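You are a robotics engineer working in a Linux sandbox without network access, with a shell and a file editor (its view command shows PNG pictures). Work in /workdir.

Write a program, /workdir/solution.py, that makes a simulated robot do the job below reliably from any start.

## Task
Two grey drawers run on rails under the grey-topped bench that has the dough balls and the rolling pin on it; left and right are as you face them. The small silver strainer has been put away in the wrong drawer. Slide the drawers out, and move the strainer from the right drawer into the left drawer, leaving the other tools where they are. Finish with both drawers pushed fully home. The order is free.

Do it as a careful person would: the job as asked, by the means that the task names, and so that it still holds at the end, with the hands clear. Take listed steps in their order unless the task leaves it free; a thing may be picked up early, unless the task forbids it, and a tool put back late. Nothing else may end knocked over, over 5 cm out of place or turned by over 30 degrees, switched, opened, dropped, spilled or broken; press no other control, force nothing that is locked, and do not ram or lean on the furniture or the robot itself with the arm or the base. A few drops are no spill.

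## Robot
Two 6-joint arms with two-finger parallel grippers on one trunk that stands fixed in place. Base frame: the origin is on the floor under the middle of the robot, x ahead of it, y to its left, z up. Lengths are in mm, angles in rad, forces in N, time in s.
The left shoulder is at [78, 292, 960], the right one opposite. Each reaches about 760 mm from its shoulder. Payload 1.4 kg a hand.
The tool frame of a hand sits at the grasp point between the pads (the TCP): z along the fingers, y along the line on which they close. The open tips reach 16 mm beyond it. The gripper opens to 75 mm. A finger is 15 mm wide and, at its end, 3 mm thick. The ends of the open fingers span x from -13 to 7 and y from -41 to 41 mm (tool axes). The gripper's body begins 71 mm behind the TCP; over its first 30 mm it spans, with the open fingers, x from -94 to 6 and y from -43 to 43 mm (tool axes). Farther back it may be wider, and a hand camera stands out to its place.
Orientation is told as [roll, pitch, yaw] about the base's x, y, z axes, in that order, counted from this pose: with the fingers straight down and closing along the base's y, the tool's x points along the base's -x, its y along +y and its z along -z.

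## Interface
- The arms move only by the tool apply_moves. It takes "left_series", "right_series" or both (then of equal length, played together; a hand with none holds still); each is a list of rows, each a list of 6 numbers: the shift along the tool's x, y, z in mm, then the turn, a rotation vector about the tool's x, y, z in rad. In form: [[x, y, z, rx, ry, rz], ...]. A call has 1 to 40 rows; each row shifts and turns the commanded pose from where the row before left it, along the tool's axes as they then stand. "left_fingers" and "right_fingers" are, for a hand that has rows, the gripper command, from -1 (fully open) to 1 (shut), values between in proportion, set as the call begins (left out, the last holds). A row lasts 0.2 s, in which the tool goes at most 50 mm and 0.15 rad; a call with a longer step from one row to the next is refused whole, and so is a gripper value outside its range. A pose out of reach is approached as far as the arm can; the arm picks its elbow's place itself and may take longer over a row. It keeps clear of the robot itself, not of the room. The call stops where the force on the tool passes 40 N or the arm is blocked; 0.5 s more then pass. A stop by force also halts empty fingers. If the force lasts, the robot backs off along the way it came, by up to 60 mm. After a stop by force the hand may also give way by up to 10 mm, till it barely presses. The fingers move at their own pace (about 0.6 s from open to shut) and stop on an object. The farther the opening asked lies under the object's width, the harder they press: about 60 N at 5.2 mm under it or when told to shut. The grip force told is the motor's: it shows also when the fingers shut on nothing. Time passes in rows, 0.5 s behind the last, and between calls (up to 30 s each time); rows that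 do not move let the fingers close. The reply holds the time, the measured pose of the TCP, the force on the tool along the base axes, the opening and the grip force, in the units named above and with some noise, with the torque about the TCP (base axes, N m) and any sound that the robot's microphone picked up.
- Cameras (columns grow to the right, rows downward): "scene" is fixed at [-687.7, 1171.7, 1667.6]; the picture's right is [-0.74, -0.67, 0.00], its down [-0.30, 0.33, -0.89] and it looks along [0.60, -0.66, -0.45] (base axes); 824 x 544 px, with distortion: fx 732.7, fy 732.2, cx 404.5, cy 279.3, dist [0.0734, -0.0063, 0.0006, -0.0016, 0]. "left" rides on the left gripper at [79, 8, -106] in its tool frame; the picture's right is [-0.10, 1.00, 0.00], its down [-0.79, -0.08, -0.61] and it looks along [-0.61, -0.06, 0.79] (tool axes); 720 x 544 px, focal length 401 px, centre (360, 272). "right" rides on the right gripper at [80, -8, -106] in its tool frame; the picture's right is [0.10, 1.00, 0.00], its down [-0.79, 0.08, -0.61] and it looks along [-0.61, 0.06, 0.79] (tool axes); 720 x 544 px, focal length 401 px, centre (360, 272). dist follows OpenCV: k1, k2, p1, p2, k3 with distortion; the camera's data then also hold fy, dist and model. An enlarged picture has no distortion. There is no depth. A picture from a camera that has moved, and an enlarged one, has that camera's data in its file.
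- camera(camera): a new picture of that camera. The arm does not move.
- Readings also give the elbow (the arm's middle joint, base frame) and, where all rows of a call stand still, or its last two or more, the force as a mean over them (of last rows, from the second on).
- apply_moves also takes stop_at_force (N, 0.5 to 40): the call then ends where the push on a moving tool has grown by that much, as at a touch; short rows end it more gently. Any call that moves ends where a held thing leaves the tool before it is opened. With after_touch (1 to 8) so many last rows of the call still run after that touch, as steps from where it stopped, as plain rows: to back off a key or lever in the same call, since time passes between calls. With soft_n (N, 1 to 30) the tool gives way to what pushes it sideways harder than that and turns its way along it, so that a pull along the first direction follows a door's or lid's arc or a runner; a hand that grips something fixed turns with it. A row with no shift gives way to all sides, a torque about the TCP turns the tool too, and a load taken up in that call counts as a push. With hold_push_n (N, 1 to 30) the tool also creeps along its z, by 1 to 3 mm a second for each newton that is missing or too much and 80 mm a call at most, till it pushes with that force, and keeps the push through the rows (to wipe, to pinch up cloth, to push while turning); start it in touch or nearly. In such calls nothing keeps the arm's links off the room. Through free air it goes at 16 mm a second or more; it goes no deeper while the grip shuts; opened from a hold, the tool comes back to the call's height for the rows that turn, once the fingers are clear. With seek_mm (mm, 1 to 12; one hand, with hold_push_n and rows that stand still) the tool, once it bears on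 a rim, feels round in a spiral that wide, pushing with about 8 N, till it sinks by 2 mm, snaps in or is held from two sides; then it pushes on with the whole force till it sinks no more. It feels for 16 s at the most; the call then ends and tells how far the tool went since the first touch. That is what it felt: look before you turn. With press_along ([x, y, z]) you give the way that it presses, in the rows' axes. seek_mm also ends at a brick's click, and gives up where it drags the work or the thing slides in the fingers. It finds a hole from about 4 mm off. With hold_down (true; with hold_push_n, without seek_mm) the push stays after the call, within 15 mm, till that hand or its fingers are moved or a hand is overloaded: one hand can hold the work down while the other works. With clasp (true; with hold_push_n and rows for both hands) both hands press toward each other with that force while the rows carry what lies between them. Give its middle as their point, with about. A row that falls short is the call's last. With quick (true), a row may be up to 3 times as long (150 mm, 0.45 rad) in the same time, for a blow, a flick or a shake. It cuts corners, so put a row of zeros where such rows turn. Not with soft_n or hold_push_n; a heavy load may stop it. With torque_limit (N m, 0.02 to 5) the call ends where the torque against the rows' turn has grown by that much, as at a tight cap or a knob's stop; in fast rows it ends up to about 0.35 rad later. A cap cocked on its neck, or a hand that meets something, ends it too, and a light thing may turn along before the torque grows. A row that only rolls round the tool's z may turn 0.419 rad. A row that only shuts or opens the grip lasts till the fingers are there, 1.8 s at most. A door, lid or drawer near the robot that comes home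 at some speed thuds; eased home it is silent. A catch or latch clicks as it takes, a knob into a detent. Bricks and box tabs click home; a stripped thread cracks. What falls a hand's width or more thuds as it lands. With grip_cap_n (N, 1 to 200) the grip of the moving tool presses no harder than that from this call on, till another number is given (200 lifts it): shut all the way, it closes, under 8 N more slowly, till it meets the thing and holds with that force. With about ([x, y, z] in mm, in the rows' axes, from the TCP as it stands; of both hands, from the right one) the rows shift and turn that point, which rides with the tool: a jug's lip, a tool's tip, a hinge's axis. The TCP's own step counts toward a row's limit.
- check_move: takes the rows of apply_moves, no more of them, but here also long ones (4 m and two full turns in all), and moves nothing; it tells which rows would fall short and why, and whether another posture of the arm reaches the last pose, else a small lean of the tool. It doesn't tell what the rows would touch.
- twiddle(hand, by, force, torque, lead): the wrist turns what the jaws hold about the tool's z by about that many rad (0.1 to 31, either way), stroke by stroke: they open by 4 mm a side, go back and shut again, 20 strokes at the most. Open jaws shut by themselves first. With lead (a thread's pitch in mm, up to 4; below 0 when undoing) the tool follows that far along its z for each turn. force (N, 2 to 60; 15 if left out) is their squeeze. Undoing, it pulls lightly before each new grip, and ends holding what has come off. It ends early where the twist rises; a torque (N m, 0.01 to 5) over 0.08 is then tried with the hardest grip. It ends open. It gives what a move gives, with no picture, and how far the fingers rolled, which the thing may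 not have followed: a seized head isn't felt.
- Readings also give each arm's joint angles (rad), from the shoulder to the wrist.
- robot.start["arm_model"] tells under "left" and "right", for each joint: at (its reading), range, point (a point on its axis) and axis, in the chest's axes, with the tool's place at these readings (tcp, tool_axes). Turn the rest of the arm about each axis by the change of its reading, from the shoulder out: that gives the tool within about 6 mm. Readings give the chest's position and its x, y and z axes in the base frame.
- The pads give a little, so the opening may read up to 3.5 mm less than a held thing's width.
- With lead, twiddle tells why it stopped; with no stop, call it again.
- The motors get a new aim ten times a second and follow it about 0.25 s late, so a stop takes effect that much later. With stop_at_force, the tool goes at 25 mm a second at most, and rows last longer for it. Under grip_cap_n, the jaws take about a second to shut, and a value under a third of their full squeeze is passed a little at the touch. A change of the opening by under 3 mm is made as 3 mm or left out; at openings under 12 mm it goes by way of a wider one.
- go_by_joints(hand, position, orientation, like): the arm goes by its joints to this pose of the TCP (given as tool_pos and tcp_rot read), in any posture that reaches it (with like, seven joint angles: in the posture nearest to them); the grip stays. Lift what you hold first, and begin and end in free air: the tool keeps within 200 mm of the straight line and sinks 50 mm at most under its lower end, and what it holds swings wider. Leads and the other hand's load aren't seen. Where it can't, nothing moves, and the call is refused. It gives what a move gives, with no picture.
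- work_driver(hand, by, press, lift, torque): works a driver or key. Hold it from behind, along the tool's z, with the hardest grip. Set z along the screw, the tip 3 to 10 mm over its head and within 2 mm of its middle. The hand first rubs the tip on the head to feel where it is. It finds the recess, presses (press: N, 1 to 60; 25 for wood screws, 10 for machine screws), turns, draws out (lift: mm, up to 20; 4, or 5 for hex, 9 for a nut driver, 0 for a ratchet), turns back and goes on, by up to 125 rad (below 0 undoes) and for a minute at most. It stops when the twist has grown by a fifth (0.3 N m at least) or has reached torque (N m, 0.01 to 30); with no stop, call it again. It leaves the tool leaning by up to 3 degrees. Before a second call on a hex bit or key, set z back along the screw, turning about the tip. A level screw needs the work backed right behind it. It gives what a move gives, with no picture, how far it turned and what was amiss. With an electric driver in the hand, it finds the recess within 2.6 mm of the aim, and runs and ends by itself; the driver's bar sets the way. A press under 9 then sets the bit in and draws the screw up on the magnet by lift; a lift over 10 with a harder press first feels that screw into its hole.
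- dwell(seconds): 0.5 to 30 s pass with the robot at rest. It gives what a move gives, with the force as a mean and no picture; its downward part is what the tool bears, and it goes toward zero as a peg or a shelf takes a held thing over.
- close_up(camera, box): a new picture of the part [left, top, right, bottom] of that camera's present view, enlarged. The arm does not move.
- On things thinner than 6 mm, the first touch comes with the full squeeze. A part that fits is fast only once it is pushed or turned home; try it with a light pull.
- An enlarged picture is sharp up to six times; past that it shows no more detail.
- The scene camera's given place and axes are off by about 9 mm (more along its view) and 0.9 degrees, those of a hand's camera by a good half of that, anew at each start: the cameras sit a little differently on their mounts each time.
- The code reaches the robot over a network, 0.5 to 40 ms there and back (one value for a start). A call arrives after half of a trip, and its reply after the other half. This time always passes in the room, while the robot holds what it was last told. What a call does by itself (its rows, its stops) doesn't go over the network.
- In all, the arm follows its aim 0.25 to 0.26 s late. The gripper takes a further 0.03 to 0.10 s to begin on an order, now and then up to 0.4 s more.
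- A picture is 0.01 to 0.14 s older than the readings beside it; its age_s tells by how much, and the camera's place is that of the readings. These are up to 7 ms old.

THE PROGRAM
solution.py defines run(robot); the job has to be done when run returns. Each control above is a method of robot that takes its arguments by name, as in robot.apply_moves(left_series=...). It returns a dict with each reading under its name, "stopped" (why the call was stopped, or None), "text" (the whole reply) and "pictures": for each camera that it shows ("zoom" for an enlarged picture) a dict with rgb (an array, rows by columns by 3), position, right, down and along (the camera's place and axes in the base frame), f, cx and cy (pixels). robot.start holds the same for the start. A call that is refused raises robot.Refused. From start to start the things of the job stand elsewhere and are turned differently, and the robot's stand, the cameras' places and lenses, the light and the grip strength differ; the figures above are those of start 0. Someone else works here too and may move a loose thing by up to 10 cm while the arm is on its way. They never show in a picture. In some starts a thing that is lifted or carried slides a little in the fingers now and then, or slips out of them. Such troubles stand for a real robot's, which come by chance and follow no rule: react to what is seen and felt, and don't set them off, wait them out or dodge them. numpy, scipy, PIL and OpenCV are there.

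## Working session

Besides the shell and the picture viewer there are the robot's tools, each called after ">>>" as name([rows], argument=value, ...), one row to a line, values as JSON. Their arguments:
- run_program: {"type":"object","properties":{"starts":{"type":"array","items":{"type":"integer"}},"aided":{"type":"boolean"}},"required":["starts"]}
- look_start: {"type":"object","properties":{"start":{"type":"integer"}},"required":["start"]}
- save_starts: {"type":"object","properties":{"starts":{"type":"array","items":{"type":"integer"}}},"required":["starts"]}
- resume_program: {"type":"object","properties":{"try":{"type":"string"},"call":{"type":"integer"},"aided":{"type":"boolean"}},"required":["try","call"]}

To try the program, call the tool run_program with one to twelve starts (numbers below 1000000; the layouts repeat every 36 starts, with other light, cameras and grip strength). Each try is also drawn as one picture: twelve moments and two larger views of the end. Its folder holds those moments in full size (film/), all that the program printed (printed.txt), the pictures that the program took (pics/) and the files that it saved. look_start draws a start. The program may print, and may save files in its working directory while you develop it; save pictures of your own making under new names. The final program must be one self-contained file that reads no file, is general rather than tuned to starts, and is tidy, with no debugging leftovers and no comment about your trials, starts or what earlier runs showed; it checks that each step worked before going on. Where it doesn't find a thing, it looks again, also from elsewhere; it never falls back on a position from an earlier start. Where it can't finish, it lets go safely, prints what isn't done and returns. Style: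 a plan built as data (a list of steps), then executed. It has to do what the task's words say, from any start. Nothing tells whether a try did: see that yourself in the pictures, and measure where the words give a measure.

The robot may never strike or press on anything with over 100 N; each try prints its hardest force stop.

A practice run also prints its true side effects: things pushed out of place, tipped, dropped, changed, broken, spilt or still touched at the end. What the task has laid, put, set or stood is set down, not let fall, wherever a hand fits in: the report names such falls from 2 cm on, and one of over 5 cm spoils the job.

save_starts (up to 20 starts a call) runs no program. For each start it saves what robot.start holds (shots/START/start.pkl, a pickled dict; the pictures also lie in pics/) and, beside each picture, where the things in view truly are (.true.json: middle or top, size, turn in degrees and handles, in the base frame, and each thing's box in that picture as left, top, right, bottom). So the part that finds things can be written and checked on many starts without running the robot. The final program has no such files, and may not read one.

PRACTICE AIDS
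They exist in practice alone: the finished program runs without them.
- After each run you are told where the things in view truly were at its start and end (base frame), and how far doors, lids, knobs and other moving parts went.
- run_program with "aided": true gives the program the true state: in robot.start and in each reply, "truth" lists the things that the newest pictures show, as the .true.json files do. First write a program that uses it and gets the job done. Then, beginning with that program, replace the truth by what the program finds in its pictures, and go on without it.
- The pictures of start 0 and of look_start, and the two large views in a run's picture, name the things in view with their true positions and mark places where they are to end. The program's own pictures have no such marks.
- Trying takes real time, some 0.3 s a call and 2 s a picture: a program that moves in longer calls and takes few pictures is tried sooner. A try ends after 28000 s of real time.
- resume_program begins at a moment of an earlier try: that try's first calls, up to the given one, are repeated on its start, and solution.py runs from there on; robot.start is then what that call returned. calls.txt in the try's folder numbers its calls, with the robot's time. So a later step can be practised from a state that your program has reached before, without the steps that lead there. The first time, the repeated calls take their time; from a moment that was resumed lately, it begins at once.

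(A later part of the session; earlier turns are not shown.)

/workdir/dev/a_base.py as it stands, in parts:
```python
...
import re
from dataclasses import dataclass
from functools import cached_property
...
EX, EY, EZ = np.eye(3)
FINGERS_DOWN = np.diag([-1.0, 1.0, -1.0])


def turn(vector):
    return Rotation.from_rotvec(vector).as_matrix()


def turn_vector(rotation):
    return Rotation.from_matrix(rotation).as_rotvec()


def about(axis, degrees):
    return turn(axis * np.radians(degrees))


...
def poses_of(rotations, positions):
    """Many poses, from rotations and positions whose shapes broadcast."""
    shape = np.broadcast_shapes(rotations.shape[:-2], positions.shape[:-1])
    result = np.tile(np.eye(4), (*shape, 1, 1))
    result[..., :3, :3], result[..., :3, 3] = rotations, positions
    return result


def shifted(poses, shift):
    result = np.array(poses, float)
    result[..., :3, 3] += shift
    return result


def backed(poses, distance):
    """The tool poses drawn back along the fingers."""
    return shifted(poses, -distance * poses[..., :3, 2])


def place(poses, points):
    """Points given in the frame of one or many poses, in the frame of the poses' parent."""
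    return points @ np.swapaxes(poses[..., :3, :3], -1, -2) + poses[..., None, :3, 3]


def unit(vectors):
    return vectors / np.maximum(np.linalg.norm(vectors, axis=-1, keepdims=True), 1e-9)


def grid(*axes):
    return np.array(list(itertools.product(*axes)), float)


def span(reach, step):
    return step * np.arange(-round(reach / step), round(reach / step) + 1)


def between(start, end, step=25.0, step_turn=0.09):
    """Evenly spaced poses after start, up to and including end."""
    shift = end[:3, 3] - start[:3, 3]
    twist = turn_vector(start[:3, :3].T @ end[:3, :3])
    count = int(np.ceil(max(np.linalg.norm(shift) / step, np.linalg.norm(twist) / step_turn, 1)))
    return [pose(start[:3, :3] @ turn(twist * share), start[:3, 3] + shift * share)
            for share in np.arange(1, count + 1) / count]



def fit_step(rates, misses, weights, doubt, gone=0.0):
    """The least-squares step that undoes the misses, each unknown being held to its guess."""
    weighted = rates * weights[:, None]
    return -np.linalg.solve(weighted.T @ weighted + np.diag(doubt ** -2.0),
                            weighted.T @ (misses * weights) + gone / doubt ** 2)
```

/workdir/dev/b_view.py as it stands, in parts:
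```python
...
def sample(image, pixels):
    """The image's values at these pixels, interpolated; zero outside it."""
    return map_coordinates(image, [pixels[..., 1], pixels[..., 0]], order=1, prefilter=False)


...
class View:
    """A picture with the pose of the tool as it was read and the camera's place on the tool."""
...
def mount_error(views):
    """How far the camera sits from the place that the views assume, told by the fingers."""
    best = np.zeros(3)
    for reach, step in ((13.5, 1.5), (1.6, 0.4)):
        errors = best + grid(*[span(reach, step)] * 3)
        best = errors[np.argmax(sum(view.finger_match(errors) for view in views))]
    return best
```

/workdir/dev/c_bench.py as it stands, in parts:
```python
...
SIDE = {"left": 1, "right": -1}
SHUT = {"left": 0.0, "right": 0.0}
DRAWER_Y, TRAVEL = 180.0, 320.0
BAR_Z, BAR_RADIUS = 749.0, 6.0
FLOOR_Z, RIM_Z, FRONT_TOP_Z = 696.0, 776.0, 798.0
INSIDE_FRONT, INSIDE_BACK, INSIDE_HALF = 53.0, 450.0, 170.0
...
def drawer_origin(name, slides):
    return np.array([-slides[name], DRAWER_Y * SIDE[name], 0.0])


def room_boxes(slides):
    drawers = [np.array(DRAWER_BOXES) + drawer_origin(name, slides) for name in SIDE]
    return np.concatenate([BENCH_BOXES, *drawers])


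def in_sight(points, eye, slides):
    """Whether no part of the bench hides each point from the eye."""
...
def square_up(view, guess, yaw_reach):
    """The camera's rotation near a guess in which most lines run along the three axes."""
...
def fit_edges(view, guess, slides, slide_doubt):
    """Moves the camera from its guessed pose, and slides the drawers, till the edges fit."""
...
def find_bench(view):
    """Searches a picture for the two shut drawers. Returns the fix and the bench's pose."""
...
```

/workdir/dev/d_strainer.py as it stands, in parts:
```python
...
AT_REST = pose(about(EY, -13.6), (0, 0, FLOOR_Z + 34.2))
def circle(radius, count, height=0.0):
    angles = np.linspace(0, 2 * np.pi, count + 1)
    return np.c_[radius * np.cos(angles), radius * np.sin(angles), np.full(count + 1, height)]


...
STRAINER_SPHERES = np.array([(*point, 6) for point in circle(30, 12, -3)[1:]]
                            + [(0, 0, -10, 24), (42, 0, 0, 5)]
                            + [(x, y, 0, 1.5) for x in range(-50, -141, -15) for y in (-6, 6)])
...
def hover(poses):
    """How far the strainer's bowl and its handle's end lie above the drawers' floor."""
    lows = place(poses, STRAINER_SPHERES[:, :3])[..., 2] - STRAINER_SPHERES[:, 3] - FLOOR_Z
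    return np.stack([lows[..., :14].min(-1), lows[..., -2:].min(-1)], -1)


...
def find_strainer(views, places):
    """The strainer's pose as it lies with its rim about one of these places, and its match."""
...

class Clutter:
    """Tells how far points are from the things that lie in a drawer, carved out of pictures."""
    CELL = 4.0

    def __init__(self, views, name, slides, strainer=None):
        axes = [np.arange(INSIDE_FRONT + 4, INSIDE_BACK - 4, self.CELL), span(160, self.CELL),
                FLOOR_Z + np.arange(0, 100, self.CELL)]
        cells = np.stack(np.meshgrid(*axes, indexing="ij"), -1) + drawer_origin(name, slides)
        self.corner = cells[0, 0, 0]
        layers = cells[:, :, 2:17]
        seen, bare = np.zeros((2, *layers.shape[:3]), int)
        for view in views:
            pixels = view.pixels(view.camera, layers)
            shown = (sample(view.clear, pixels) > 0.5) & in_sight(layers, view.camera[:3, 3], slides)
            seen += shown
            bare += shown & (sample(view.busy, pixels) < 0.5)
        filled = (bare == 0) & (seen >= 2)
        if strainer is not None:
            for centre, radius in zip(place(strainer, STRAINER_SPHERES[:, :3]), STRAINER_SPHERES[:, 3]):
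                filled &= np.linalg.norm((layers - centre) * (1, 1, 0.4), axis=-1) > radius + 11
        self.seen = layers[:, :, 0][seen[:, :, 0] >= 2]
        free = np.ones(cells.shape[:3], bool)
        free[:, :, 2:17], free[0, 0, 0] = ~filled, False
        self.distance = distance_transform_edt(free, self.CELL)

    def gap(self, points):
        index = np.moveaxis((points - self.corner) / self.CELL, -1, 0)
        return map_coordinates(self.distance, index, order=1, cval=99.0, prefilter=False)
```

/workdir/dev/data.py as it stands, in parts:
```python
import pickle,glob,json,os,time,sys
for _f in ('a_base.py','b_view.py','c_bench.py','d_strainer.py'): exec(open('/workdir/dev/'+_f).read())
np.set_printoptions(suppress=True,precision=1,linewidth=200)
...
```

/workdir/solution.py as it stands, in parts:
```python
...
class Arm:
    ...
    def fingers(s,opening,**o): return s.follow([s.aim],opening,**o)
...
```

View /workdir/pics/a.png

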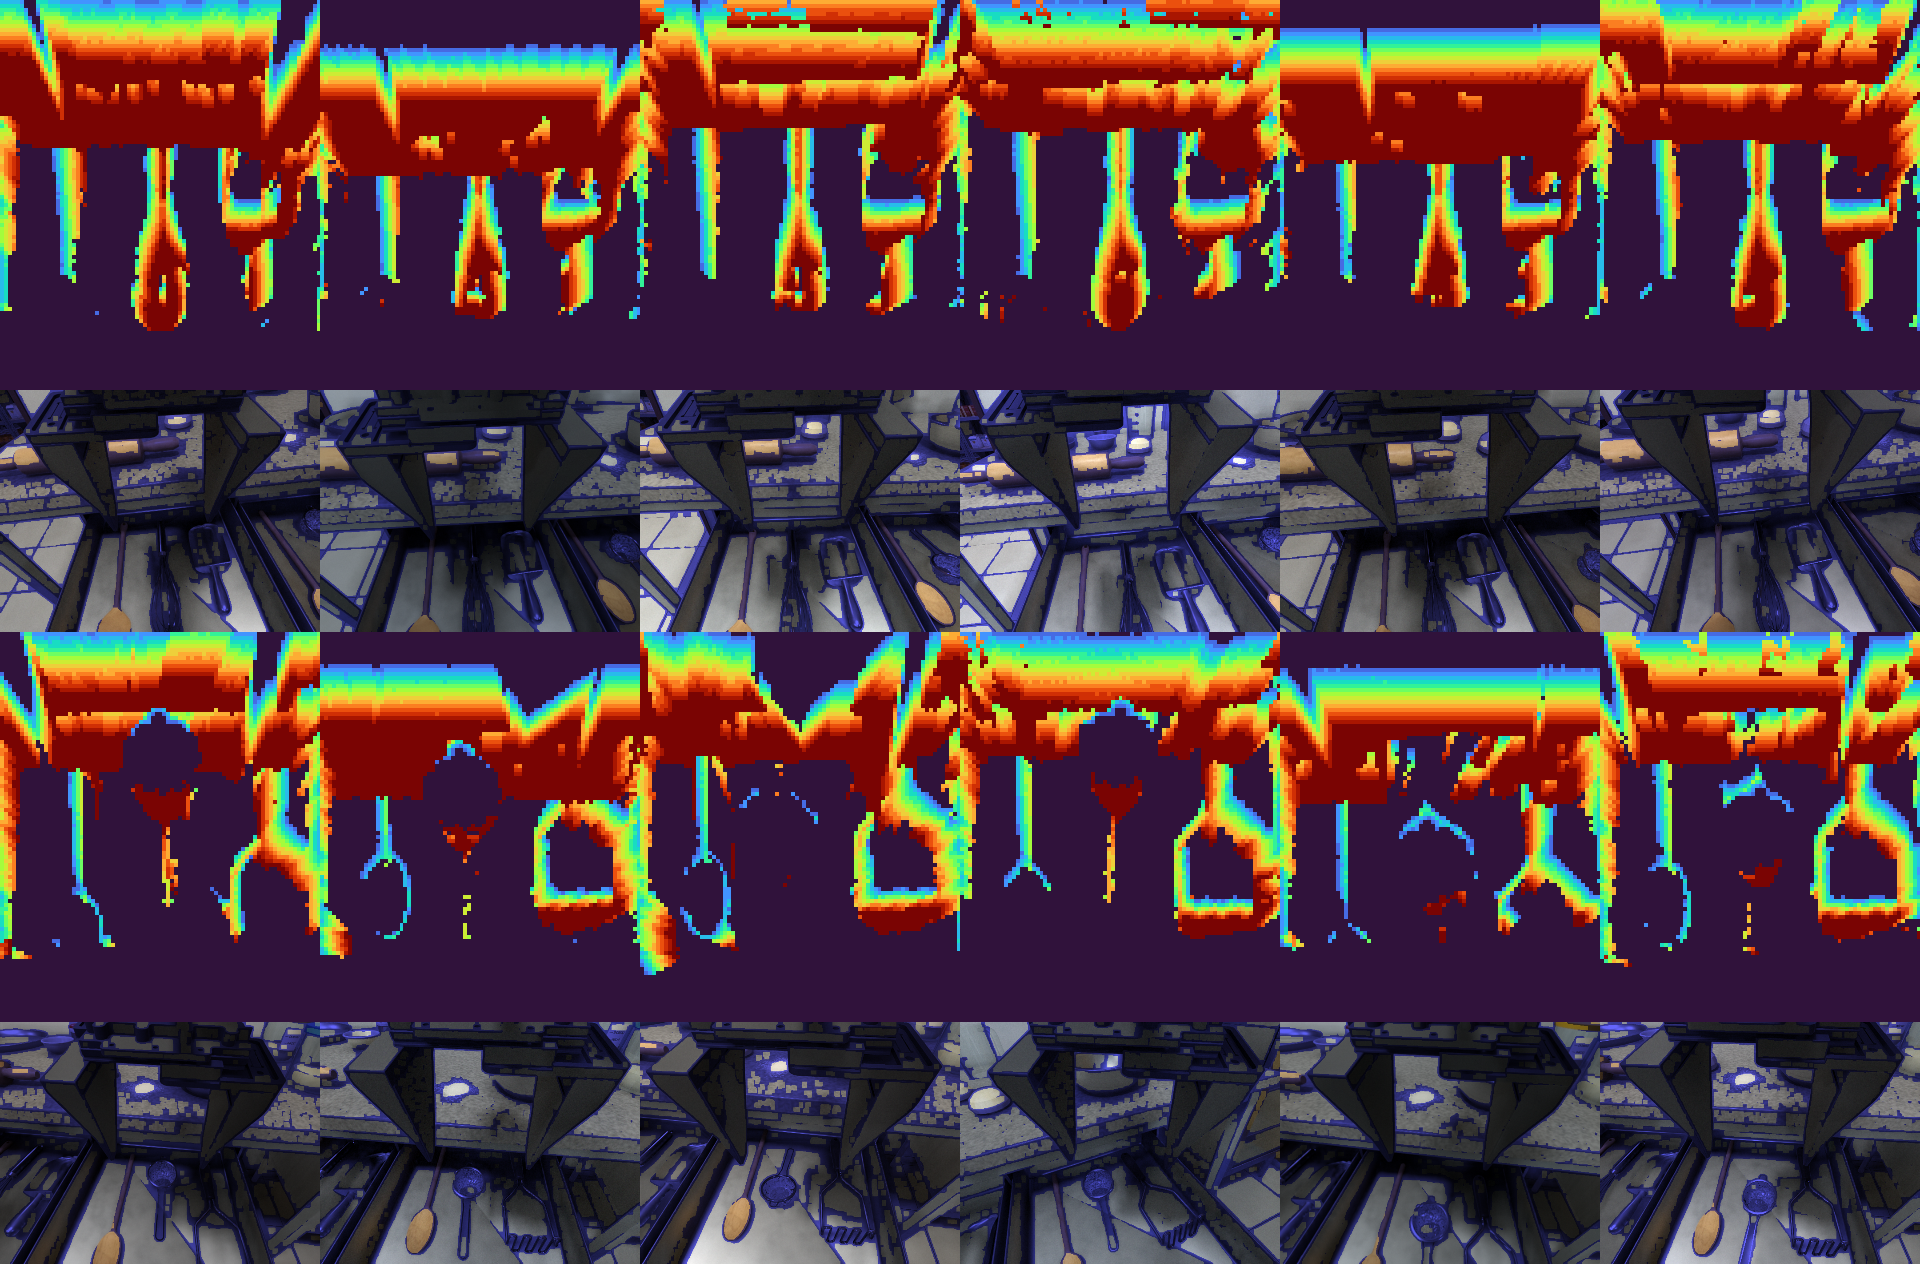

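```bash
cd /workdir/dev; python3 - <<'E'
s=open('d_strainer.py').read()
a=s.index('class Clutter'); b=s.index('    def gap(self, points)')
s=s[:a]+'''def strainer_mask(view, strainer):
    """One in the part of a picture that the strainer takes up."""
    mask = np.zeros(view.grey.shape, np.float32)
    for part in (np.r_[circle(41, 16), circle(33, 12, -22), circle(22, 8, -35), [(52, 0, 0)]],
                 grid((-30, -146), (-14, 14), (-3, 3))):
        pixels = view.pixels(view.camera, place(strainer, part))
        cv2.fillConvexPoly(mask, cv2.convexHull(pixels.astype(np.int32)), 1)
    return mask


class Clutter:
    """Tells how far points are from the things that lie in a drawer.

    A cell is taken as filled if no picture shows a plain surface there and two pictures show it
    against the drawer's floor. The strainer is left out.
    """
    CELL = 4.0

    def __init__(self, views, name, slides, strainer=None):
        origin = drawer_origin(name, slides)
        axes = [np.arange(INSIDE_FRONT + 4, INSIDE_BACK - 4, self.CELL), span(160, self.CELL),
                FLOOR_Z + np.arange(0, 100, self.CELL)]
        cells = np.stack(np.meshgrid(*axes, indexing="ij"), -1) + origin
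        layers = cells[:, :, 2:17]
        seen, bare = np.zeros((2, *layers.shape[:3]), int)
        for view in views:
            eye, pixels = view.camera[:3, 3], view.pixels(view.camera, layers)
            shown = (sample(view.clear, pixels) > 0.5) & in_sight(layers, eye, slides)
            bare += shown & (sample(view.busy, pixels) < 0.5)
            behind = eye + (layers - eye) * (FLOOR_Z - eye[2]) / (layers[..., 2:] - eye[2]) - origin
            shown &= (behind[..., 0] < INSIDE_BACK - 30) & (np.abs(behind[..., 1]) < INSIDE_HALF - 14)
            if strainer is not None:
                shown &= sample(strainer_mask(view, strainer), pixels) < 0.5
            seen += shown
        free = np.ones(cells.shape[:3], bool)
        free[:, :, 2:17], free[-1, 0, 0] = (bare > 0) | (seen < 2), False
        self.corner, self.distance = cells[0, 0, 0], distance_transform_edt(free, self.CELL)
        known = (seen + bare)[::2, ::2, 0] >= 2
        self.floor_seen = layers[::2, ::2, 0][known] * (1, 1, 0)

'''+s[b:]
open('d_strainer.py','w').write(s)
E
cat > e_arm.py <<'E'

# ---------------------------------------------------------------------------------------------
# The arms
# ---------------------------------------------------------------------------------------------

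OPEN = 75.0


class Trouble(Exception):
    """A step went otherwise than planned."""


class Arm:
    """Moves one hand, and keeps track of how its readings relate to the bench.

    The hand's orientation is read some degrees wrong and its place a few mm, so the two are
    related to the bench separately, and anew with every picture.
    """

    def __init__(self, robot, hand):
        self.robot, self.hand, self.reply = robot, hand, robot.start
        self.bench, self.bench_turn, self.offset = np.eye(4), np.eye(3), np.zeros(3)
        self.mount_error, self.sag, self.aim = np.zeros(3), np.zeros(3), None

    def read(self, name):
        return self.reply[f"{self.hand}_{name}"]

    @property
    def reading(self):
        rotation = Rotation.from_euler("xyz", self.read("tcp_rot")).as_matrix()
        return pose(rotation @ FINGERS_DOWN, self.read("tool_pos"))

    def as_read(self, poses):
        """What the readings say when the tool is in these poses of the bench frame."""
        positions = poses[..., :3, 3] @ self.bench[:3, :3].T + self.bench[:3, 3] + self.offset
        return poses_of(self.bench_turn @ poses[..., :3, :3], positions)

    def as_true(self, reading):
        position = (reading[:3, 3] - self.offset - self.bench[:3, 3]) @ self.bench[:3, :3]
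        return pose(self.bench_turn.T @ reading[:3, :3], position)

    @property
    def pose(self):
        return self.as_true(self.reading)

    def learn(self, reading, true):
        self.bench_turn = reading[:3, :3] @ true[:3, :3].T
        self.offset = reading[:3, 3] - (self.bench @ true)[:3, 3]

    def take_view(self):
        picture = self.robot.camera(camera=self.hand)["pictures"][self.hand]
        return View(picture, self.reading, self.read("opening"), self.mount_error)

    def take_aim(self):
        """Makes the present pose the commanded one, from which the next rows count."""
        self.aim, self.sag = self.reading, np.zeros(3)
        with suppress(self.robot.Refused):
            self.reply = self.robot.go_by_joints(
                hand=self.hand, position=self.read("tool_pos"), orientation=self.read("tcp_rot"),
                like=self.read("joint angles"))

    def command(self, aims, **options):
        """Commands these poses in turn, as far as they are in reach. True if all are."""
        series = f"{self.hand}_series"
        for first in range(0, len(aims), 40):
            chunk = np.array([self.aim, *aims[first:first + 40]])
            steps = np.linalg.inv(chunk[:-1]) @ chunk[1:]
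            rows = np.c_[steps[:, :3, 3], turn_vector(steps[:, :3, :3])].tolist()
            short = re.search(r"fall short: rows? (\d+)", self.robot.check_move(**{series: rows})["text"])
            rows = rows[:int(short[1]) - 1] if short else rows
            if rows:
                self.run_rows(rows, chunk[len(rows)], **options)
            if short:
                return False
        return True

    def run_rows(self, rows, aim, **options):
        self.reply = self.robot.apply_moves(**{f"{self.hand}_series": rows}, **options)
        self.aim, stopped = aim, self.reply["stopped"]
        if stopped:
            self.take_aim()
            raise Trouble(f"the {self.hand} arm was stopped: {stopped}")

    def set_fingers(self, opening, **options):
        """Returns the opening at which the fingers come to rest."""
        options[f"{self.hand}_fingers"] = 1 - 2 * opening / OPEN
        self.run_rows([[0] * 6] * 4, self.aim, **options)
        return self.read("opening")

    def go_as_read(self, readings, step=STRIDE):
        if not self.command(through([self.aim, *shifted(readings, self.sag)], step)):
            raise Trouble(f"the {self.hand} arm can't reach")

    def go(self, path, step=STRIDE):
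        """Moves through poses of the bench frame, by at most step in each row."""
        self.go_as_read(self.as_read(np.array(path)), step)

    def settle(self, goal, tolerance=1.5):
        """Moves to a pose close by and makes up for what the soft joints leave undone."""
        wanted = self.as_read(goal)
        for _ in range(4):
            if not self.command(between(self.aim, shifted(wanted, self.sag), CREEP)):
                break
            miss = wanted[:3, 3] - self.reading[:3, 3]
            if np.linalg.norm(miss) < tolerance:
                break
            self.sag = np.clip(self.sag + 0.8 * miss, -16, 16)
        self.sag = self.aim[:3, 3] - wanted[:3, 3]
        return np.linalg.norm(wanted[:3, 3] - self.reading[:3, 3])

    def drag(self, way, distance):
        """Drags what the hand holds along a way of the bench frame, ever more gently toward the
        end, then takes the strain off the arm. Returns how far it went."""
        way, start, gone = self.bench[:3, :3] @ way, self.reading[:3, 3], 0.0
        while gone < distance - 2:
            left, before = distance - gone, gone
            stroke, step = (left - 45, 10) if left > 70 else (min(left + 3, 14), 2)
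            in_reach = self.command(between(self.aim, shifted(self.aim, stroke * way), step))
            gone = (self.reading[:3, 3] - start) @ way
            strain = (self.aim[:3, 3] - self.reading[:3, 3]) @ way
            at_stop = gone - before < 0.4 * stroke and left < 25 and strain > 30
            if at_stop or strain > 65 or not in_reach:
                break
        strain = (self.aim[:3, 3] - self.reading[:3, 3]) @ way
        self.command(between(self.aim, shifted(self.aim, -max(strain - 3, 0) * way), CREEP))
        return (self.reading[:3, 3] - start) @ way
E
cat > f_plan.py <<'E'

# ---------------------------------------------------------------------------------------------
# Planning. A pose's risk is near zero where there is reach and room to spare, and about one
# where either runs out.
# ---------------------------------------------------------------------------------------------

PLATFORM = np.array([(-80, -430, 800), (160, 430, 865)])
PARKED_LEFT_ARM = np.array([(0, 330, 980), (340, 520, 1300)])


def gripper_spheres(opening):
    """The gripper, its camera and the wrist's last motor as spheres in the tool frame."""
    finger = np.array([(0, 1.5, 13, 3), (-4, 4, -2, 6), (-24, 4, -10, 6), (-2, 7, -22, 9),
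                       (-45, 6, -30, 8), (-5, 11, -48, 13), (-45, 11, -52, 13), (-88, 10, -54, 12)])
    finger[:, 1] += opening / 2
    body = [(x, y, -76, 19) for x in (-8, -44, -80) for y in (-32, 32)]
    wrist = [(-44, 0, z, 36) for z in (-105, -135, -165)]
    return np.r_[finger, finger * (1, -1, 1, 1), body, wrist, [(87, 0, -126, 24), (30, 0, -126, 14)]]


def arm_shape(hand, readings):
    """For tool poses in the base frame: the least margin of any joint to its limit (rad, or
    100 mm of stretch), and the centres and radii of spheres round the wrist and forearm."""
    tool_x, tool_z = readings[..., :3, 0], readings[..., :3, 2]
    wrist = readings[..., :3, 3] - 166.2 * tool_z - 44.4 * tool_x
    base = np.array([60.0, 300 * SIDE[hand], 960])
    out = unit((wrist - base) * (1, 1, 0))
    pitch = np.arctan2((tool_z * out).sum(-1), tool_z[..., 2]) % (2 * np.pi)
    sine, cosine = np.sin(pitch)[..., None], np.cos(pitch)[..., None]
    wrist_axis, forearm_end = sine * EZ - cosine * out, wrist - 74 * (sine * out + cosine * EZ)
    upper, lower, shoulder = 264.0, 252.3, base + 20 * out
    line = forearm_end - shoulder
    stretch = np.linalg.norm(line, axis=-1)
    bend = np.arccos(np.clip((stretch ** 2 - upper ** 2 - lower ** 2) / (2 * upper * lower), -1, 1))
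    lean = (np.arctan2((line * out).sum(-1), line[..., 2])
            - np.arctan2(lower * np.sin(bend), upper + lower * np.cos(bend)))
    wrist_yaw = np.arcsin(np.clip((tool_z * np.cross(EZ, out)).sum(-1), -1, 1))
    wrist_roll = np.arccos(np.clip(-(tool_x * wrist_axis).sum(-1), -1, 1))
    margin = np.min([(upper + lower - stretch) / 100, 2.81 - bend, lean + 1.2,
                     1.53 - np.abs(pitch - lean - bend - 0.24), 1.3 - np.abs(wrist_yaw),
                     2.05 - wrist_roll], axis=0)
    elbow = shoulder + upper * (np.sin(lean)[..., None] * out + np.cos(lean)[..., None] * EZ)
    centres = np.stack([wrist + 68 * wrist_axis, forearm_end, 0.7 * forearm_end + 0.3 * elbow], -2)
    return margin, centres, np.array([50.0, 48.0, 45.0])


def box_gap(points, boxes):
    gap = np.inf
    for low, high in boxes:
        beyond = np.maximum(low - points, points - high)
        outside = np.linalg.norm(np.maximum(beyond, 0), axis=-1)
        gap = np.minimum(gap, outside + np.minimum(beyond.max(-1), 0))
    return gap


def risk_of(spare, scale):
    return np.exp(np.minimum(-spare / scale, 5))


def reach_risk(arm, poses):
    return risk_of(arm_shape(arm.hand, arm.as_read(poses))[0] - 0.08, 0.07)


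def clutter_risk(points, radii, clutter):
    gaps = [(things.gap(points) - radii).min(-1) for things in clutter]
    return 0.6 * risk_of(np.min(gaps, axis=0) + 1, 6) if gaps else 0.0


def hand_risk(arm, poses, opening, slides, clutter=()):
    """The risk that the arm can't take each of these poses, or touches something in it."""
    risk = reach_risk(arm, poses)
    near = risk < 10
    readings, spheres = arm.as_read(poses[near]), gripper_spheres(opening)
    _, arm_centres, arm_radii = arm_shape(arm.hand, readings)
    hand = place(poses[near], spheres[:, :3])
    centres = np.concatenate([hand, place(np.linalg.inv(arm.bench), arm_centres)], -2)
    other_arm = np.sort(PARKED_LEFT_ARM * (1, -SIDE[arm.hand], 1), axis=0)
    gap = np.minimum(box_gap(centres, room_boxes(slides)),
                     box_gap(place(arm.bench, centres), [PLATFORM, other_arm]))
    gap = (gap - np.r_[spheres[:, 3], arm_radii]).min(-1)
    risk[near] += risk_of(gap - 2, 5) + clutter_risk(hand, spheres[:, 3], clutter)
    return risk


def strainer_risk(poses, slides, clutter):
    """The risk that the strainer touches anything but a drawer's floor in each of these poses."""
    centres, radii = place(poses, STRAINER_SPHERES[:, :3]), STRAINER_SPHERES[:, 3]
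    walls = [box for box in room_boxes(slides) if box[1, 2] > FLOOR_Z]
    return risk_of((box_gap(centres, walls) - radii).min(-1), 4) + clutter_risk(centres, radii, clutter)


def plan_travel(arm, goal, slides):
    """A way for the empty hand from where it is to a pose, the shortest of the safest."""
    start, opening = arm.pose, arm.read("opening")
    home = arm.as_true(home_reading(arm.hand))

    def above(end):
        return [shifted(end, (-back, 0, max(height - end[2, 3], 0)))
                for back, height in grid((0, 50), (0, 870, 950))]

    routes = [[first, *middle, last, goal]
              for first in above(start) for last in above(goal) for middle in ([], [home])]

    def cost(route):
        poses = np.array(through([start, *route], 20))
        risks = hand_risk(arm, poses, opening, slides)
        wide = hand_risk(arm, shifted(poses, -12 * EZ), opening + 20, slides)
        return risks.max() + 0.02 * np.minimum(wide, 2).sum() + 0.003 * len(poses)
    return min(routes, key=cost)


def home_reading(hand, yaw=0.0, side=250.0):
    return pose(about(EZ, yaw) @ about(EY, -25) @ FINGERS_DOWN, (330, side * SIDE[hand], 980))


def park_reading(hand):
    return pose(FINGERS_DOWN, (270, 430 * SIDE[hand], 1030))


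def plan_view(arm, eye, target, slides):
    """A tool pose in reach whose camera is near the eye and shows the target before the fingers."""
    shifts = grid(span(120, 30), span(180, 30), span(60, 30))
    sight = unit(target - eye - shifts)
    yaws = np.arctan2(sight[:, 1], np.maximum(sight[:, 0], 0.35))[:, None] + np.radians(span(45, 15))
    yaws = turn(yaws.reshape(-1, 1) * EZ).reshape(len(shifts), -1, 3, 3)
    tool_z = np.cos(SIGHT_ANGLE) * sight[:, None] - np.sin(SIGHT_ANGLE) * unit(np.cross(sight[:, None], yaws[..., 1]))
    tool_y = unit(np.cross(yaws[..., 0], tool_z))
    rotations = np.stack([np.cross(tool_y, tool_z), tool_y, tool_z], -1)
    poses = poses_of(rotations, (eye + shifts)[:, None] - rotations @ (80, 0, -106))
    cost = np.linalg.norm(shifts, axis=-1)[:, None] / 300 + np.abs(span(45, 15)) / 200
    cost = cost + 4 * hand_risk(arm, poses, OPEN + 30, slides) + (poses[..., 2, 3] < 900)
    best = np.unravel_index(np.argmin(cost), cost.shape)
    return cost[best], poses[best]


SIGHT_ANGLE = np.radians(24)
BAR_OPENING, BAR_APPROACH = 30.0, 60.0
BAR_GRIPS = grid((90, -90), range(0, 66, 5), range(-40, 41, 10))


def bar_grip(name, slides, grip):
    """The tool's pose on a drawer's handle, for a grip given as yaw, tilt and lean."""
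    yaw, tilt, lean = grip
    return pose(about(EY, -tilt) @ about(EX, lean) @ about(EZ, yaw) @ FINGERS_DOWN,
                drawer_origin(name, slides) + BAR_Z * EZ)


def plan_stroke(arms, name, goal, slides):
    """The arm and grip that slide a drawer farthest toward its goal, and the slide they reach."""
    count = int(np.ceil(abs(goal - slides[name]) / 10)) + 1
    stations = np.linspace(slides[name], goal, max(count, 2))
    grips = np.array([bar_grip(name, slides, grip) for grip in BAR_GRIPS])
    best = (-np.inf,)
    for arm in arms:
        on_bar, off_bar = [], []
        for slide in stations:
            poses, moved = shifted(grips, (slides[name] - slide) * EX), {**slides, name: slide}
            on_bar.append(hand_risk(arm, poses, 22, moved))
            off_bar.append(hand_risk(arm, backed(poses, BAR_APPROACH), BAR_OPENING, moved))
        risk = np.maximum(np.maximum.accumulate(on_bar), np.maximum(off_bar, off_bar[0]))
        awkward = (np.abs(BAR_GRIPS[:, 1] - 35) / 400 + np.abs(BAR_GRIPS[:, 2]) / 200
                   + 0.05 * (BAR_GRIPS[:, 0] * SIDE[arm.hand] > 0) + 0.2 * (arm.hand != name))
        gain = np.sqrt(np.linspace(0, 1, len(stations)))[:, None] - awkward - 1.5 * risk
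        gain[(risk > 1.2) | (stations == stations[0])[:, None]] = -np.inf
        station, grip = np.unravel_index(np.argmax(gain), gain.shape)
        if gain[station, grip] > best[0]:
            best = gain[station, grip], arm, BAR_GRIPS[grip], stations[station]
    return best[1:] or None


@dataclass
class Grasp:
    """The tool's pose in the strainer's frame, the opening it needs, and how much it is shunned."""
    tool: np.ndarray
    opening: float
    width: float
    cost: float


def strainer_grasps():
    """Pinches across the handle's wires and on the rim."""
    for x, yaw, tilt, lean in grid((-56, -76), (0, 180), range(-10, 56, 5), (-12, 0, 12)):
        tool = pose(about(EX, lean) @ about(EZ, yaw) @ about(EY, -tilt) @ FINGERS_DOWN, (x, 0, 0))
        yield Grasp(backed(tool, 7), 36, 14, abs(tilt - 15) / 500 + abs(lean) / 100 + (x < -60) / 10)
    for angle, yaw, tilt, lean in grid(range(-135, 136, 15), (90, -90), range(-15, 51, 13), (0, 12)):
        tool = pose(about(EY, lean) @ about(EZ, yaw) @ about(EY, -tilt) @ FINGERS_DOWN, (33, 0, 0))
        yield Grasp(pose(about(EZ, angle)) @ backed(tool, 4), 28, 3, 0.3 + abs(tilt - 10) / 300 + lean / 100)


CARRY_LIFT = 112.0


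@dataclass
class Transfer:
    """How an arm takes the strainer elsewhere. Both ways lead from the drawer's floor upward."""
    cost: float
    arm: Arm
    grasp: Grasp
    way_out: list
    carry: list
    way_in: list


def plan_way_up(arm, grasp, strainer, slides, clutter):
    """The safest way to lift the strainer clear of its drawer, from under the bench if need be."""
    low = strainer @ grasp.tool
    ways = [[low, shifted(low, rise * EZ), shifted(low, (-back, 0, rise + 25)),
             shifted(low, (-back, 0, CARRY_LIFT))] for rise in (15, 45) for back in (0, 40, 80, 130)]

    def risk(way):
        poses = np.array(through(way, 14))
        held = strainer_risk(poses[1:] @ np.linalg.inv(grasp.tool), slides, clutter)
        return hand_risk(arm, poses, grasp.opening, slides, clutter).max() + held.max() + len(poses) / 300
    return min(((risk(way), way) for way in ways), key=lambda option: option[0])


def plan_carry(arm, grasp, start, end, slides):
    """The safer of the two ways to turn the hand while it crosses from one drawer to the other."""
    yaw = turn_vector(end[:3, :3] @ start[:3, :3].T)[2]
    ways = [[pose(turn(angle / 2 * EZ) @ start[:3, :3], (start[:3, 3] + end[:3, 3]) / 2 - back * EX), end]
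            for angle in (yaw, yaw - 2 * np.pi * np.sign(yaw)) for back in (0, 60)]

    def risk(way):
        poses = np.array(through([start, *way], 25))
        held = strainer_risk(poses @ np.linalg.inv(grasp.tool), slides, ())
        return hand_risk(arm, poses, grasp.width, slides).max() + held.max() + len(poses) / 1000
    return min(((risk(way), way) for way in ways), key=lambda option: option[0])


def resting_places(floor, slides, clutter):
    """Poses in which the strainer would lie on this floor with room round it, and their risks."""
    poses = poses_of(turn(np.radians(np.arange(0, 360, 10))[:, None] * EZ)[None], floor[:, None]) @ AT_REST
    poses = poses.reshape(-1, 4, 4)
    ends = place(poses, np.array([(-141.0, 0, 0)]))[:, 0]
    middle = (floor.max(0) + floor.min(0)) / 2
    poses = poses[(np.abs(ends[:, 1] - middle[1]) < INSIDE_HALF) & (ends[:, 0] > floor[:, 0].min() - 20)]
    poses = poses[np.argsort(clutter_risk(poses[:, None, :3, 3] - 10 * EZ, 24, clutter))[:len(poses) // 2]]
    risks = strainer_risk(poses, slides, clutter)
    best = np.argsort(risks)[:900]
    return poses[best], risks[best]


def plan_transfer(arms, strainer, floor, slides, clutter):
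    """The arm, grasp and resting place that take the strainer over with the least risk."""
    grasps = list(strainer_grasps())
    tools = np.array([grasp.tool for grasp in grasps])
    places, place_risks = resting_places(floor, slides, clutter)
    options = []
    for arm in arms:
        costs = hand_risk(arm, strainer @ tools, 32, slides, clutter) + [grasp.cost for grasp in grasps]
        for index in np.argsort(costs)[:150]:
            grasp = grasps[index]
            near = np.argsort(place_risks + reach_risk(arm, places @ grasp.tool))[:120]
            risks = place_risks[near] + hand_risk(arm, places[near] @ grasp.tool, grasp.width + 12, slides, clutter)
            options += [(costs[index] + risks[k], arm, grasp, places[near[k]]) for k in np.argsort(risks)[:2]]
    transfers = []
    for cost, arm, grasp, target in sorted(options, key=lambda option: option[0])[:40]:
        out_risk, way_out = plan_way_up(arm, grasp, strainer, slides, clutter)
        in_risk, way_in = plan_way_up(arm, grasp, target, slides, clutter)
        carry_risk, carry = plan_carry(arm, grasp, way_out[-1], way_in[-1], slides)
        transfers.append(Transfer(cost + (out_risk + in_risk + carry_risk) / 2, arm, grasp, way_out, carry, way_in))
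    return min(transfers, key=lambda transfer: transfer.cost)
E
cat > g_job.py <<'E'

# ---------------------------------------------------------------------------------------------
# The job
# ---------------------------------------------------------------------------------------------

HOME_TOLERANCE = 2.5

# Where a camera stands and what it aims at, in a drawer's frame, to see all that lies in it.
DRAWER_VIEWS = [((0, 0, 1080), (200, 0, FLOOR_Z)), ((20, 110, 1060), (170, 30, FLOOR_Z)),
                ((130, 0, 1080), (260, 0, FLOOR_Z)), ((20, -110, 1060), (170, -30, FLOOR_Z))]


class Job:
    def __init__(self, robot):
        self.arms = [Arm(robot, hand) for hand in SIDE]
        self.slides, self.doubt = dict(SHUT), dict(SHUT)
        self.active = None

    def look(self, arm):
        """Takes a picture, and corrects by it where the hand and the drawers are thought to be."""
        view = arm.take_view()
        guess = arm.pose @ view.mount
        tool_turn = square_up(view, guess[:3, :3], 10) @ view.mount[:3, :3].T
        position = (np.linalg.inv(arm.bench) @ view.tool)[:3, 3]
        doubt = {name: self.doubt[name] + 6 for name in SIDE}
        view.fix = fit_edges(view, pose(tool_turn, position) @ view.mount, self.slides, doubt)
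        view.camera = view.fix.camera if view.fix.good else guess
        if view.fix.good:
            arm.learn(view.tool, view.camera @ np.linalg.inv(view.mount))
            for name in SIDE:
                if view.fix.met[name] >= 25:
                    self.slides[name], self.doubt[name] = view.fix.slides[name], 0.0
        return view

    def park(self):
        """Takes the hand that was last at work out of the way."""
        if self.active:
            self.travel(self.active, self.active.as_true(park_reading(self.active.hand)))
        self.active = None

    def travel(self, arm, goal):
        if self.active is not arm:
            self.park()
        self.active, arm.sag = arm, np.zeros(3)
        arm.go(plan_travel(arm, goal, self.slides))

    def find_drawers(self):
        """Looks for the bench from several places, and learns where each camera sits on its hand."""
        sightings = []
        for arm in self.arms:
            arm.take_aim()
            arm.go_as_read([shifted(arm.reading, max(980 - arm.reading[2, 3], 0) * EZ), home_reading(arm.hand)])
            views = []
            for opening in (OPEN, 0):
                arm.set_fingers(opening)
                views.append(arm.take_view())
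            arm.mount_error = arm.mount_error + mount_error(views)
        for (yaw, side), arm in itertools.product([(0, 250), (35, 200), (-35, 200), (0, 450)], self.arms):
            arm.go_as_read([home_reading(arm.hand, yaw, side)])
            view = arm.take_view()
            fix = find_bench(view)
            if fix.share > 0.68 and min(fix.met["left"], fix.met["right"]) >= 20:
                sightings.append((arm, view.tool, fix.camera @ np.linalg.inv(view.mount)))
            bench = bench_from(sightings)
            if bench is not None:
                break
        else:
            raise Trouble("the two drawers were not seen")
        for arm in self.arms:
            arm.bench, arm.bench_turn = bench, bench[:3, :3]
            arm.go_as_read([park_reading(arm.hand)])
        for arm, reading, true in sightings:
            arm.learn(reading, true)

    def stroke(self, name, goal):
        """Takes a drawer by its handle and slides it as far toward the goal as one grip allows."""
        plan = plan_stroke(self.arms, name, goal, self.slides)
        if plan is None:
            return False
        arm, grip, end = plan
        ready = backed(bar_grip(name, self.slides, grip), BAR_APPROACH)
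        self.travel(arm, ready)
        arm.set_fingers(BAR_OPENING)
        if not self.look(arm).fix.good:
            raise Trouble(f"the {name} drawer's handle was not seen")
        held = bar_grip(name, self.slides, grip)
        arm.settle(backed(held, 35))
        arm.settle(held)
        try:
            if not 7 < arm.set_fingers(0, grip_cap_n=200) < 17:
                raise Trouble(f"the {name} drawer's handle was missed")
            outward = np.sign(end - self.slides[name]) if end else -1
            beyond = {0: 16, TRAVEL: 6}.get(end, 0)
            self.doubt[name] = 30.0
            arm.drag(-outward * EX, abs(end - self.slides[name]) + beyond)
        finally:
            self.slides[name] = float(np.clip(-arm.pose[0, 3], 0, TRAVEL))
            arm.set_fingers(24)
            arm.go([backed(arm.pose, BAR_APPROACH)], CREEP)
        self.look(arm)
        return True

    def slide_out(self, name):
        for _ in range(4):
            before = self.slides[name]
            if before > TRAVEL - 12 or not self.stroke(name, TRAVEL) or self.slides[name] < before + 15:
                break
        if self.slides[name] < 200:
            raise Trouble(f"the {name} drawer came out only {self.slides[name]:.0f} mm")

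    def push_home(self, name):
        for _ in range(5):
            self.stroke(name, 0.0)
            if self.slides[name] < HOME_TOLERANCE and not self.doubt[name]:
                return
        raise Trouble(f"the {name} drawer still stands out {self.slides[name]:.0f} mm")

    def view_drawer(self, name, stands=DRAWER_VIEWS):
        origin = drawer_origin(name, self.slides)
        plans = {arm: [plan_view(arm, origin + eye, origin + target, self.slides) for eye, target in stands]
                 for arm in self.arms}
        arm = min(plans, key=lambda arm: sum(cost for cost, _ in plans[arm]) + 0.1 * (arm.hand != name))
        views = []
        for _, goal in plans[arm]:
            self.travel(arm, goal)
            if arm.read("opening") < OPEN - 2:
                arm.set_fingers(OPEN)
            views.append(self.look(arm))
        return views

    def spot_strainer(self, name, views):
        places = grid(np.arange(INSIDE_FRONT + 32, INSIDE_BACK - 30, 3), span(138, 3), (AT_REST[2, 3],))
        strainer, match = find_strainer(views, places + drawer_origin(name, self.slides))
        return strainer if match > 0.5 else None

    def move_strainer(self):
        left_views = self.view_drawer("left")
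        right_views = self.view_drawer("right")
        strainer = self.spot_strainer("right", right_views)
        if strainer is None:
            raise Trouble("the strainer was not seen")
        clutter = [Clutter(left_views, "left", self.slides), Clutter(right_views, "right", self.slides, strainer)]
        transfer = plan_transfer(self.arms, strainer, clutter[0].floor_seen, self.slides, clutter)
        arm, grasp = transfer.arm, transfer.grasp
        self.travel(arm, transfer.way_out[-1])
        arm.set_fingers(OPEN)
        self.look(arm)
        arm.set_fingers(grasp.opening)
        arm.go(transfer.way_out[-1:0:-1], 12)
        arm.settle(transfer.way_out[1])
        self.look(arm)
        arm.settle(transfer.way_out[1])
        arm.settle(transfer.way_out[0])
        self.look(arm)
        arm.set_fingers(0, grip_cap_n=30)
        self.look(arm)
        arm.go(transfer.way_out[1:], CREEP)
        self.look(arm)
        arm.go(transfer.carry, 15)
        arm.settle(transfer.way_in[-1])
        self.look(arm)
        arm.go(transfer.way_in[-1:0:-1], CREEP)
        arm.settle(transfer.way_in[1])
        arm.settle(transfer.way_in[0])
        self.look(arm)
        arm.set_fingers(grasp.width + 12)
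        self.look(arm)
        arm.go(transfer.way_in[1:], CREEP)
        if self.spot_strainer("left", self.view_drawer("left", DRAWER_VIEWS[:3])) is None:
            print("the strainer was not seen in the left drawer")


def bench_from(sightings):
    """The bench's pose in the base frame, if two sightings from well apart agree on it."""
    for (_, *first), (_, *second) in itertools.combinations(sightings, 2):
        read, true = [second[k][:3, 3] - first[k][:3, 3] for k in (0, 1)]
        yaw = np.arctan2(np.cross(true, read)[2], true[:2] @ read[:2])
        rotation = turn(yaw * EZ)
        slant = turn_vector(first[0][:3, :3].T @ rotation @ first[1][:3, :3])
        if np.linalg.norm(read) > 150 and np.linalg.norm(rotation @ true - read) < 22 and np.linalg.norm(slant) < 0.25:
            middle = first[0][:3, 3] + read / 2 - rotation @ (first[1][:3, 3] + true / 2)
            return pose(rotation, middle * (1, 1, 0))
    return None


PLAN = [
    ("find the two drawers", Job.find_drawers, ()),
    ("slide the right drawer out", Job.slide_out, ("right",)),
    ("slide the left drawer out", Job.slide_out, ("left",)),
    ("move the strainer into the left drawer", Job.move_strainer, ()),
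    ("push the left drawer home", Job.push_home, ("left",)),
    ("push the right drawer home", Job.push_home, ("right",)),
    ("take the hands clear", Job.park, ()),
]


def run(robot):
    job = Job(robot)
    for what, action, arguments in PLAN:
        try:
            action(job, *arguments)
        except Trouble as trouble:
            print(f"Not done: {what} ({trouble})")
            return
E
python3 - <<'E'
s=open('a_base.py').read()
s=s.replace('from dataclasses','from contextlib import suppress\nfrom dataclasses')
s=s.replace('FINGERS_DOWN = np.diag([-1.0, 1.0, -1.0])\n','FINGERS_DOWN = np.diag([-1.0, 1.0, -1.0])\nSTRIDE, CREEP = 30.0, 8.0  # mm a row, in the open and close to things\n')
s=s.replace('def between(start, end, step=25.0, step_turn=0.09):','def between(start, end, step):').replace('np.linalg.norm(twist) / step_turn','np.linalg.norm(twist) / 0.1')
s=s.replace('''def fit_step(''','''def through(corners, step):
    """Evenly spaced poses from the first corner through all the others."""
    return [corners[0]] + [one for start, end in zip(corners, corners[1:])
                           if not np.allclose(start, end) for one in between(start, end, step)]


def fit_step(''')
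s=s.replace('''    return np.array(list(itertools.product(*axes)), float)''','''    return np.stack(np.meshgrid(*axes, indexing="ij"), -1).reshape(-1, len(axes)).astype(float)''')
open('a_base.py','w').write(s)
E
cat > z_debug.py <<'E'


import pickle, time, traceback
np.set_printoptions(suppress=True, precision=1, linewidth=220)
_LOG=[]; _N=[0]; _JOB=[None]
def log(*a):
    _LOG.append(' '.join(str(x) for x in a)); open('log.txt','w').write('\n'.join(_LOG)+'\n')
def _wrap(owner,name,after,before=None):
    old=getattr(owner,name) if not isinstance(owner,dict) else owner[name]
    def new(*a,**k):
        t=time.process_time()
        if before: before(*a,**k)
        try: r=old(*a,**k)
        except Trouble as e: log('TROUBLE in',name,e); raise
        after(r,time.process_time()-t,*a,**k); return r
    if isinstance(owner,dict): owner[name]=new
    else: setattr(owner,name,new)
def _rows(r,t,s,rows,aim,**o):
    e=s.reading; extra=[l for l in s.reply['text'].split('\n') if not l.startswith(('left_','right_','chest','head','clock','stops so')) and 'joints allow' not in l and l.strip()]
    log(' ',s.hand[0],s.reply['clock'],len(rows),s.pose[:3,3],'lag',e[:3,3]-s.aim[:3,3],np.degrees(turn_vector(e[:3,:3]@s.aim[:3,:3].T)),'F',np.array(s.read('wrist_force')),'op',s.read('opening'),s.read('grip_force'),*(['EXTRA',extra] if extra else []))
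_wrap(Arm,'run_rows',_rows)
_wrap(Arm,'command',lambda r,t,s,*a,**k: r or log('  SHORT'))
_wrap(Arm,'settle',lambda r,t,s,*a,**k: log('  settle miss %.1f'%r,'sag',s.sag))
def _take(self):
    r=self.robot.camera(camera=self.hand); p=r['pictures'][self.hand]
    v=View(p,self.reading,self.read('opening'),self.mount_error); _N[0]+=1; v.n=_N[0]
    v.rec=dict(p,tool=self.reading,opening=self.read('opening'),mount_error=self.mount_error,hand=self.hand,truth=r.get('truth'),clock=self.reply['clock'],bench=self.bench,guess=self.pose)
    if _JOB[0]: v.rec.update(slides0=dict(_JOB[0].slides),doubt0=dict(_JOB[0].doubt))
    _save(v); return v
def _save(v):
    d=dict(v.rec); d['rgb']=cv2.imencode('.png',d['rgb'])[1]; pickle.dump(d,open('w%03d.pkl'%v.n,'wb'))
Arm.take_view=_take
def _look(v,t,j,arm):
    v.rec.update(camera=v.camera,slides=dict(j.slides)); _save(v)
    d=np.linalg.inv(v.rec['guess'])@arm.pose; tr={x['name']:x for x in v.rec['truth'] or []}
    log('LOOK',v.n,arm.hand,'good' if v.fix.good else 'BAD',v.fix.met,'%.2f'%v.fix.share,'corr',arm.pose[:3,3]-v.rec['guess'][:3,3],np.degrees(turn_vector(d[:3,:3])),'off',arm.offset,'slides',np.array(list(j.slides.values())),[tr[n+' shaping bench drawer']['now'] for n in SIDE if n+' shaping bench drawer' in tr],*([tr['tea strainer'][k] for k in('centre','yaw','tilt','foot_top_z')] if 'tea strainer' in tr else []))
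_wrap(Job,'look',_look)
_wrap(Job,'__init__',lambda r,t,j,*a:_JOB.__setitem__(0,j))
G=globals()
_wrap(G,'find_bench',lambda f,t,v:log('FIND',v.n,f.met,'%.2f'%f.share))
_wrap(G,'bench_from',lambda b,t,s:b is not None and log('BENCH',b[:3,3],np.degrees(turn_vector(b[:3,:3]))))
_wrap(G,'mount_error',lambda e,t,v:log('MOUNT',e))
_wrap(G,'plan_stroke',lambda r,t,arms,name,goal,sl:log('STROKE',name,goal,r and (r[0].hand,r[1],float(r[2])),'%.1fs'%t))
def _yaw(S): return round(float(np.degrees(np.arctan2(S[1,0],S[0,0]))))
_wrap(G,'find_strainer',lambda r,t,views,*a:log('STRAINER',[v.n for v in views],r[0][:3,3],_yaw(r[0]),r[0][2,:3]*57.3,hover(r[0]),'%.2f'%r[1],'%.1fs'%t))
def _transfer(r,t,arms,strainer,floor,slides,clutter,*a,**k):
    pickle.dump(dict(strainer=strainer,floor=floor,slides=dict(slides),clutter=[c.__dict__ for c in clutter],arms=[{k:v for k,v in x.__dict__.items() if k not in('robot','reply')} for x in arms]),open('plan%03d.pkl'%_N[0],'wb'))
    if r is None: return log('TRANSFER none')
    P=r.way_in[0]@np.linalg.inv(r.grasp.tool)
    log('TRANSFER %.2f'%r.cost,r.arm.hand,'width',r.grasp.width,r.grasp.tool[:3,3],'z',r.grasp.tool[:3,2]*10,'out',r.way_out[-1][:3,3]-r.way_out[0][:3,3],'to',P[:3,3]-drawer_origin('left',slides),_yaw(P),'in',r.way_in[-1][:3,3]-r.way_in[0][:3,3],'%.1fs'%t)
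_wrap(G,'plan_transfer',_transfer)
_run=run
def run(robot):
    try: _run(robot)
    except Exception: log(traceback.format_exc()); print(traceback.format_exc()[-600:])
    log('END')
E
cat > build.sh <<'E'
cd /workdir/dev
cat $(ls 0_head.py 2>/dev/null) a_base.py b_view.py c_bench.py d_strainer.py e_arm.py f_plan.py g_job.py > clean.py
if [ "$1" = final ]; then cp clean.py ../solution.py; else cat clean.py z_debug.py > ../solution.py; fi
python3 -m pyflakes clean.py 2>/dev/null; python3 -c "exec(open('/workdir/solution.py').read())"
E
sh build.sh
cat > t18.py <<'E'
exec(open('data.py').read()); exec(open('clean.py').read())
class R: start={}
def mkarms(B):
    arms=[Arm(R,h) for h in SIDE]
    for a in arms:
        a.bench=B; a.bench_turn=B[:3,:3]; P=park_reading(a.hand); a.reply={a.hand+'_tcp_rot':[0,0,0],a.hand+'_tool_pos':P[:3,3],a.hand+'_opening':75}
    return arms
if __name__=='__main__':
  seen=set()
  for s in range(36):
    B=bench(s); key=tuple(B[:2,3].round())
    if key in seen: continue
    seen.add(key); arms=mkarms(B); sl=dict(SHUT); line=f'{s} {B[:2,3]}'; t=time.time()
    for n,goal in (('right',320),('left',320),('left',0),('right',0)):
        line+=f' | {n[0]}:'
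        for k in range(4):
            if abs(sl[n]-goal)<12: break
            p=plan_stroke(arms,n,goal,sl)
            if p is None: line+=' none'; break
            sl[n]=p[2]; line+=f' {p[0].hand[0]}{p[1].astype(int)}{p[2]:.0f}'
        if n=='left' and goal:
            for m in SIDE:
              o=drawer_origin(m,sl); line+=' V'+str(np.array([[plan_view(a,o+e,o+tg,sl)[0] for e,tg in DRAWER_VIEWS] for a in arms]).min(0))
    t2=time.time(); plan_travel(arms[0],backed(bar_grip('left',SHUT,(-90,50,0)),60),SHUT)
    print(line,round(t2-t,1),round(time.time()-t2,1),flush=True)
E
OMP_NUM_THREADS=1 python3 t18.py
```

```text
0 [572.  50.] | r: r[90 35  0]260 r[90 15  0]310 | l: l[-90  35   0]210 l[-90  15   0]310 V[0.1 0.1 0.3 0.1] V[0.2 0.1 0.4 0.1] | l: l[-90  15   0]50 l[-90  35   0]0 | r: r[90 15  0]50 r[90 35  0]0 3.8 0.2
1 [622.   0.] | r: r[90 35  0]310 | l: l[-90  35   0]310 V[0.2 0.2 0.4 0.2] V[0.2 0.2 0.4 0.2] | l: l[-90  35   0]0 | r: r[90 35  0]0 3.1 0.2
2 [581.5 369. ] | r: l[-90  45 -30]320 | l: l[-90  35   0]190 l[-90  20  10]250 l[-90  15  10]270 l[-90  15  10]280 V[0.1 0.1 0.3 0.1] V[0.4 0.2 0.5 0.6] | l: l[-90  15  10]60 l[-90  35   0]0 | r: r[90 60  0]150 l[-90  45 -30]0 3.0 0.2
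4 [522.  50.] | r: r[90 35  0]210 r[90 15  0]260 r[90 10  0]280 r[90  5  0]290 | l: l[-90  35   0]160 l[-90  15   0]260 l[-90  10   0]280 l[-90   5   0]290 V[0.1 0.1 0.3 0.1] V[0.2 0.1 0.3 0.1] | l: l[-90   5   0]80 l[-90  35   0]0 | r: r[90  5  0]80 r[90 35  0]0 4.5 0.2
5 [622. 100.] | r: r[90 35  0]320 | l: l[-90  35   0]230 l[-90  15   0]320 V[0.2 0.2 0.4 0.2] V[0.2 0.2 0.4 0.2] | l: l[-90  20   0]40 l[-90  35   0]0 | r: r[90 35  0]0 3.4 0.2
6 [572.   0.] | r: r[90 35  0]260 r[90 15  0]310 | l: l[-90  35   0]260 l[-90  15   0]310 V[0.2 0.1 0.3 0.1] V[0.2 0.1 0.3 0.1] | l: l[-90  15   0]50 l[-90  35   0]0 | r: r[90 15  0]50 r[90 35  0]0 3.7 0.2
7 [622.  50.] | r: r[90 35  0]310 | l: l[-90  35   0]260 l[-90  20   0]320 V[0.2 0.1 0.4 0.2] V[0.2 0.2 0.4 0.2] | l: l[-90  20   0]40 l[-90  35   0]0 | r: r[90 35  0]0 3.4 0.2
12 [522. 100.] | r: r[90 35  0]210 r[90 15  0]260 r[90 10  0]280 r[90  5  0]290 | l: l[-90  35   0]130 l[-90  15   0]230 l[-90  10   0]270 l[-90  10   0]280 V[0.1 0.1 0.3 0.1] V[0.2 0.2 0.3 0.1] | l: l[-90  10   0]60 l[-90  35   0]0 | r: r[90  5  0]70 r[90 35  0]0 4.3 0.2
18 [672. -50.] | r: r[90 35  0]310 | l: l[-90  45   0]320 V[0.2 0.2 0.5 0.2] V[0.2 0.2 0.5 0.2] | l: l[-90  45   0]0 | r: r[90 35  0]0 2.9 0.2
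```

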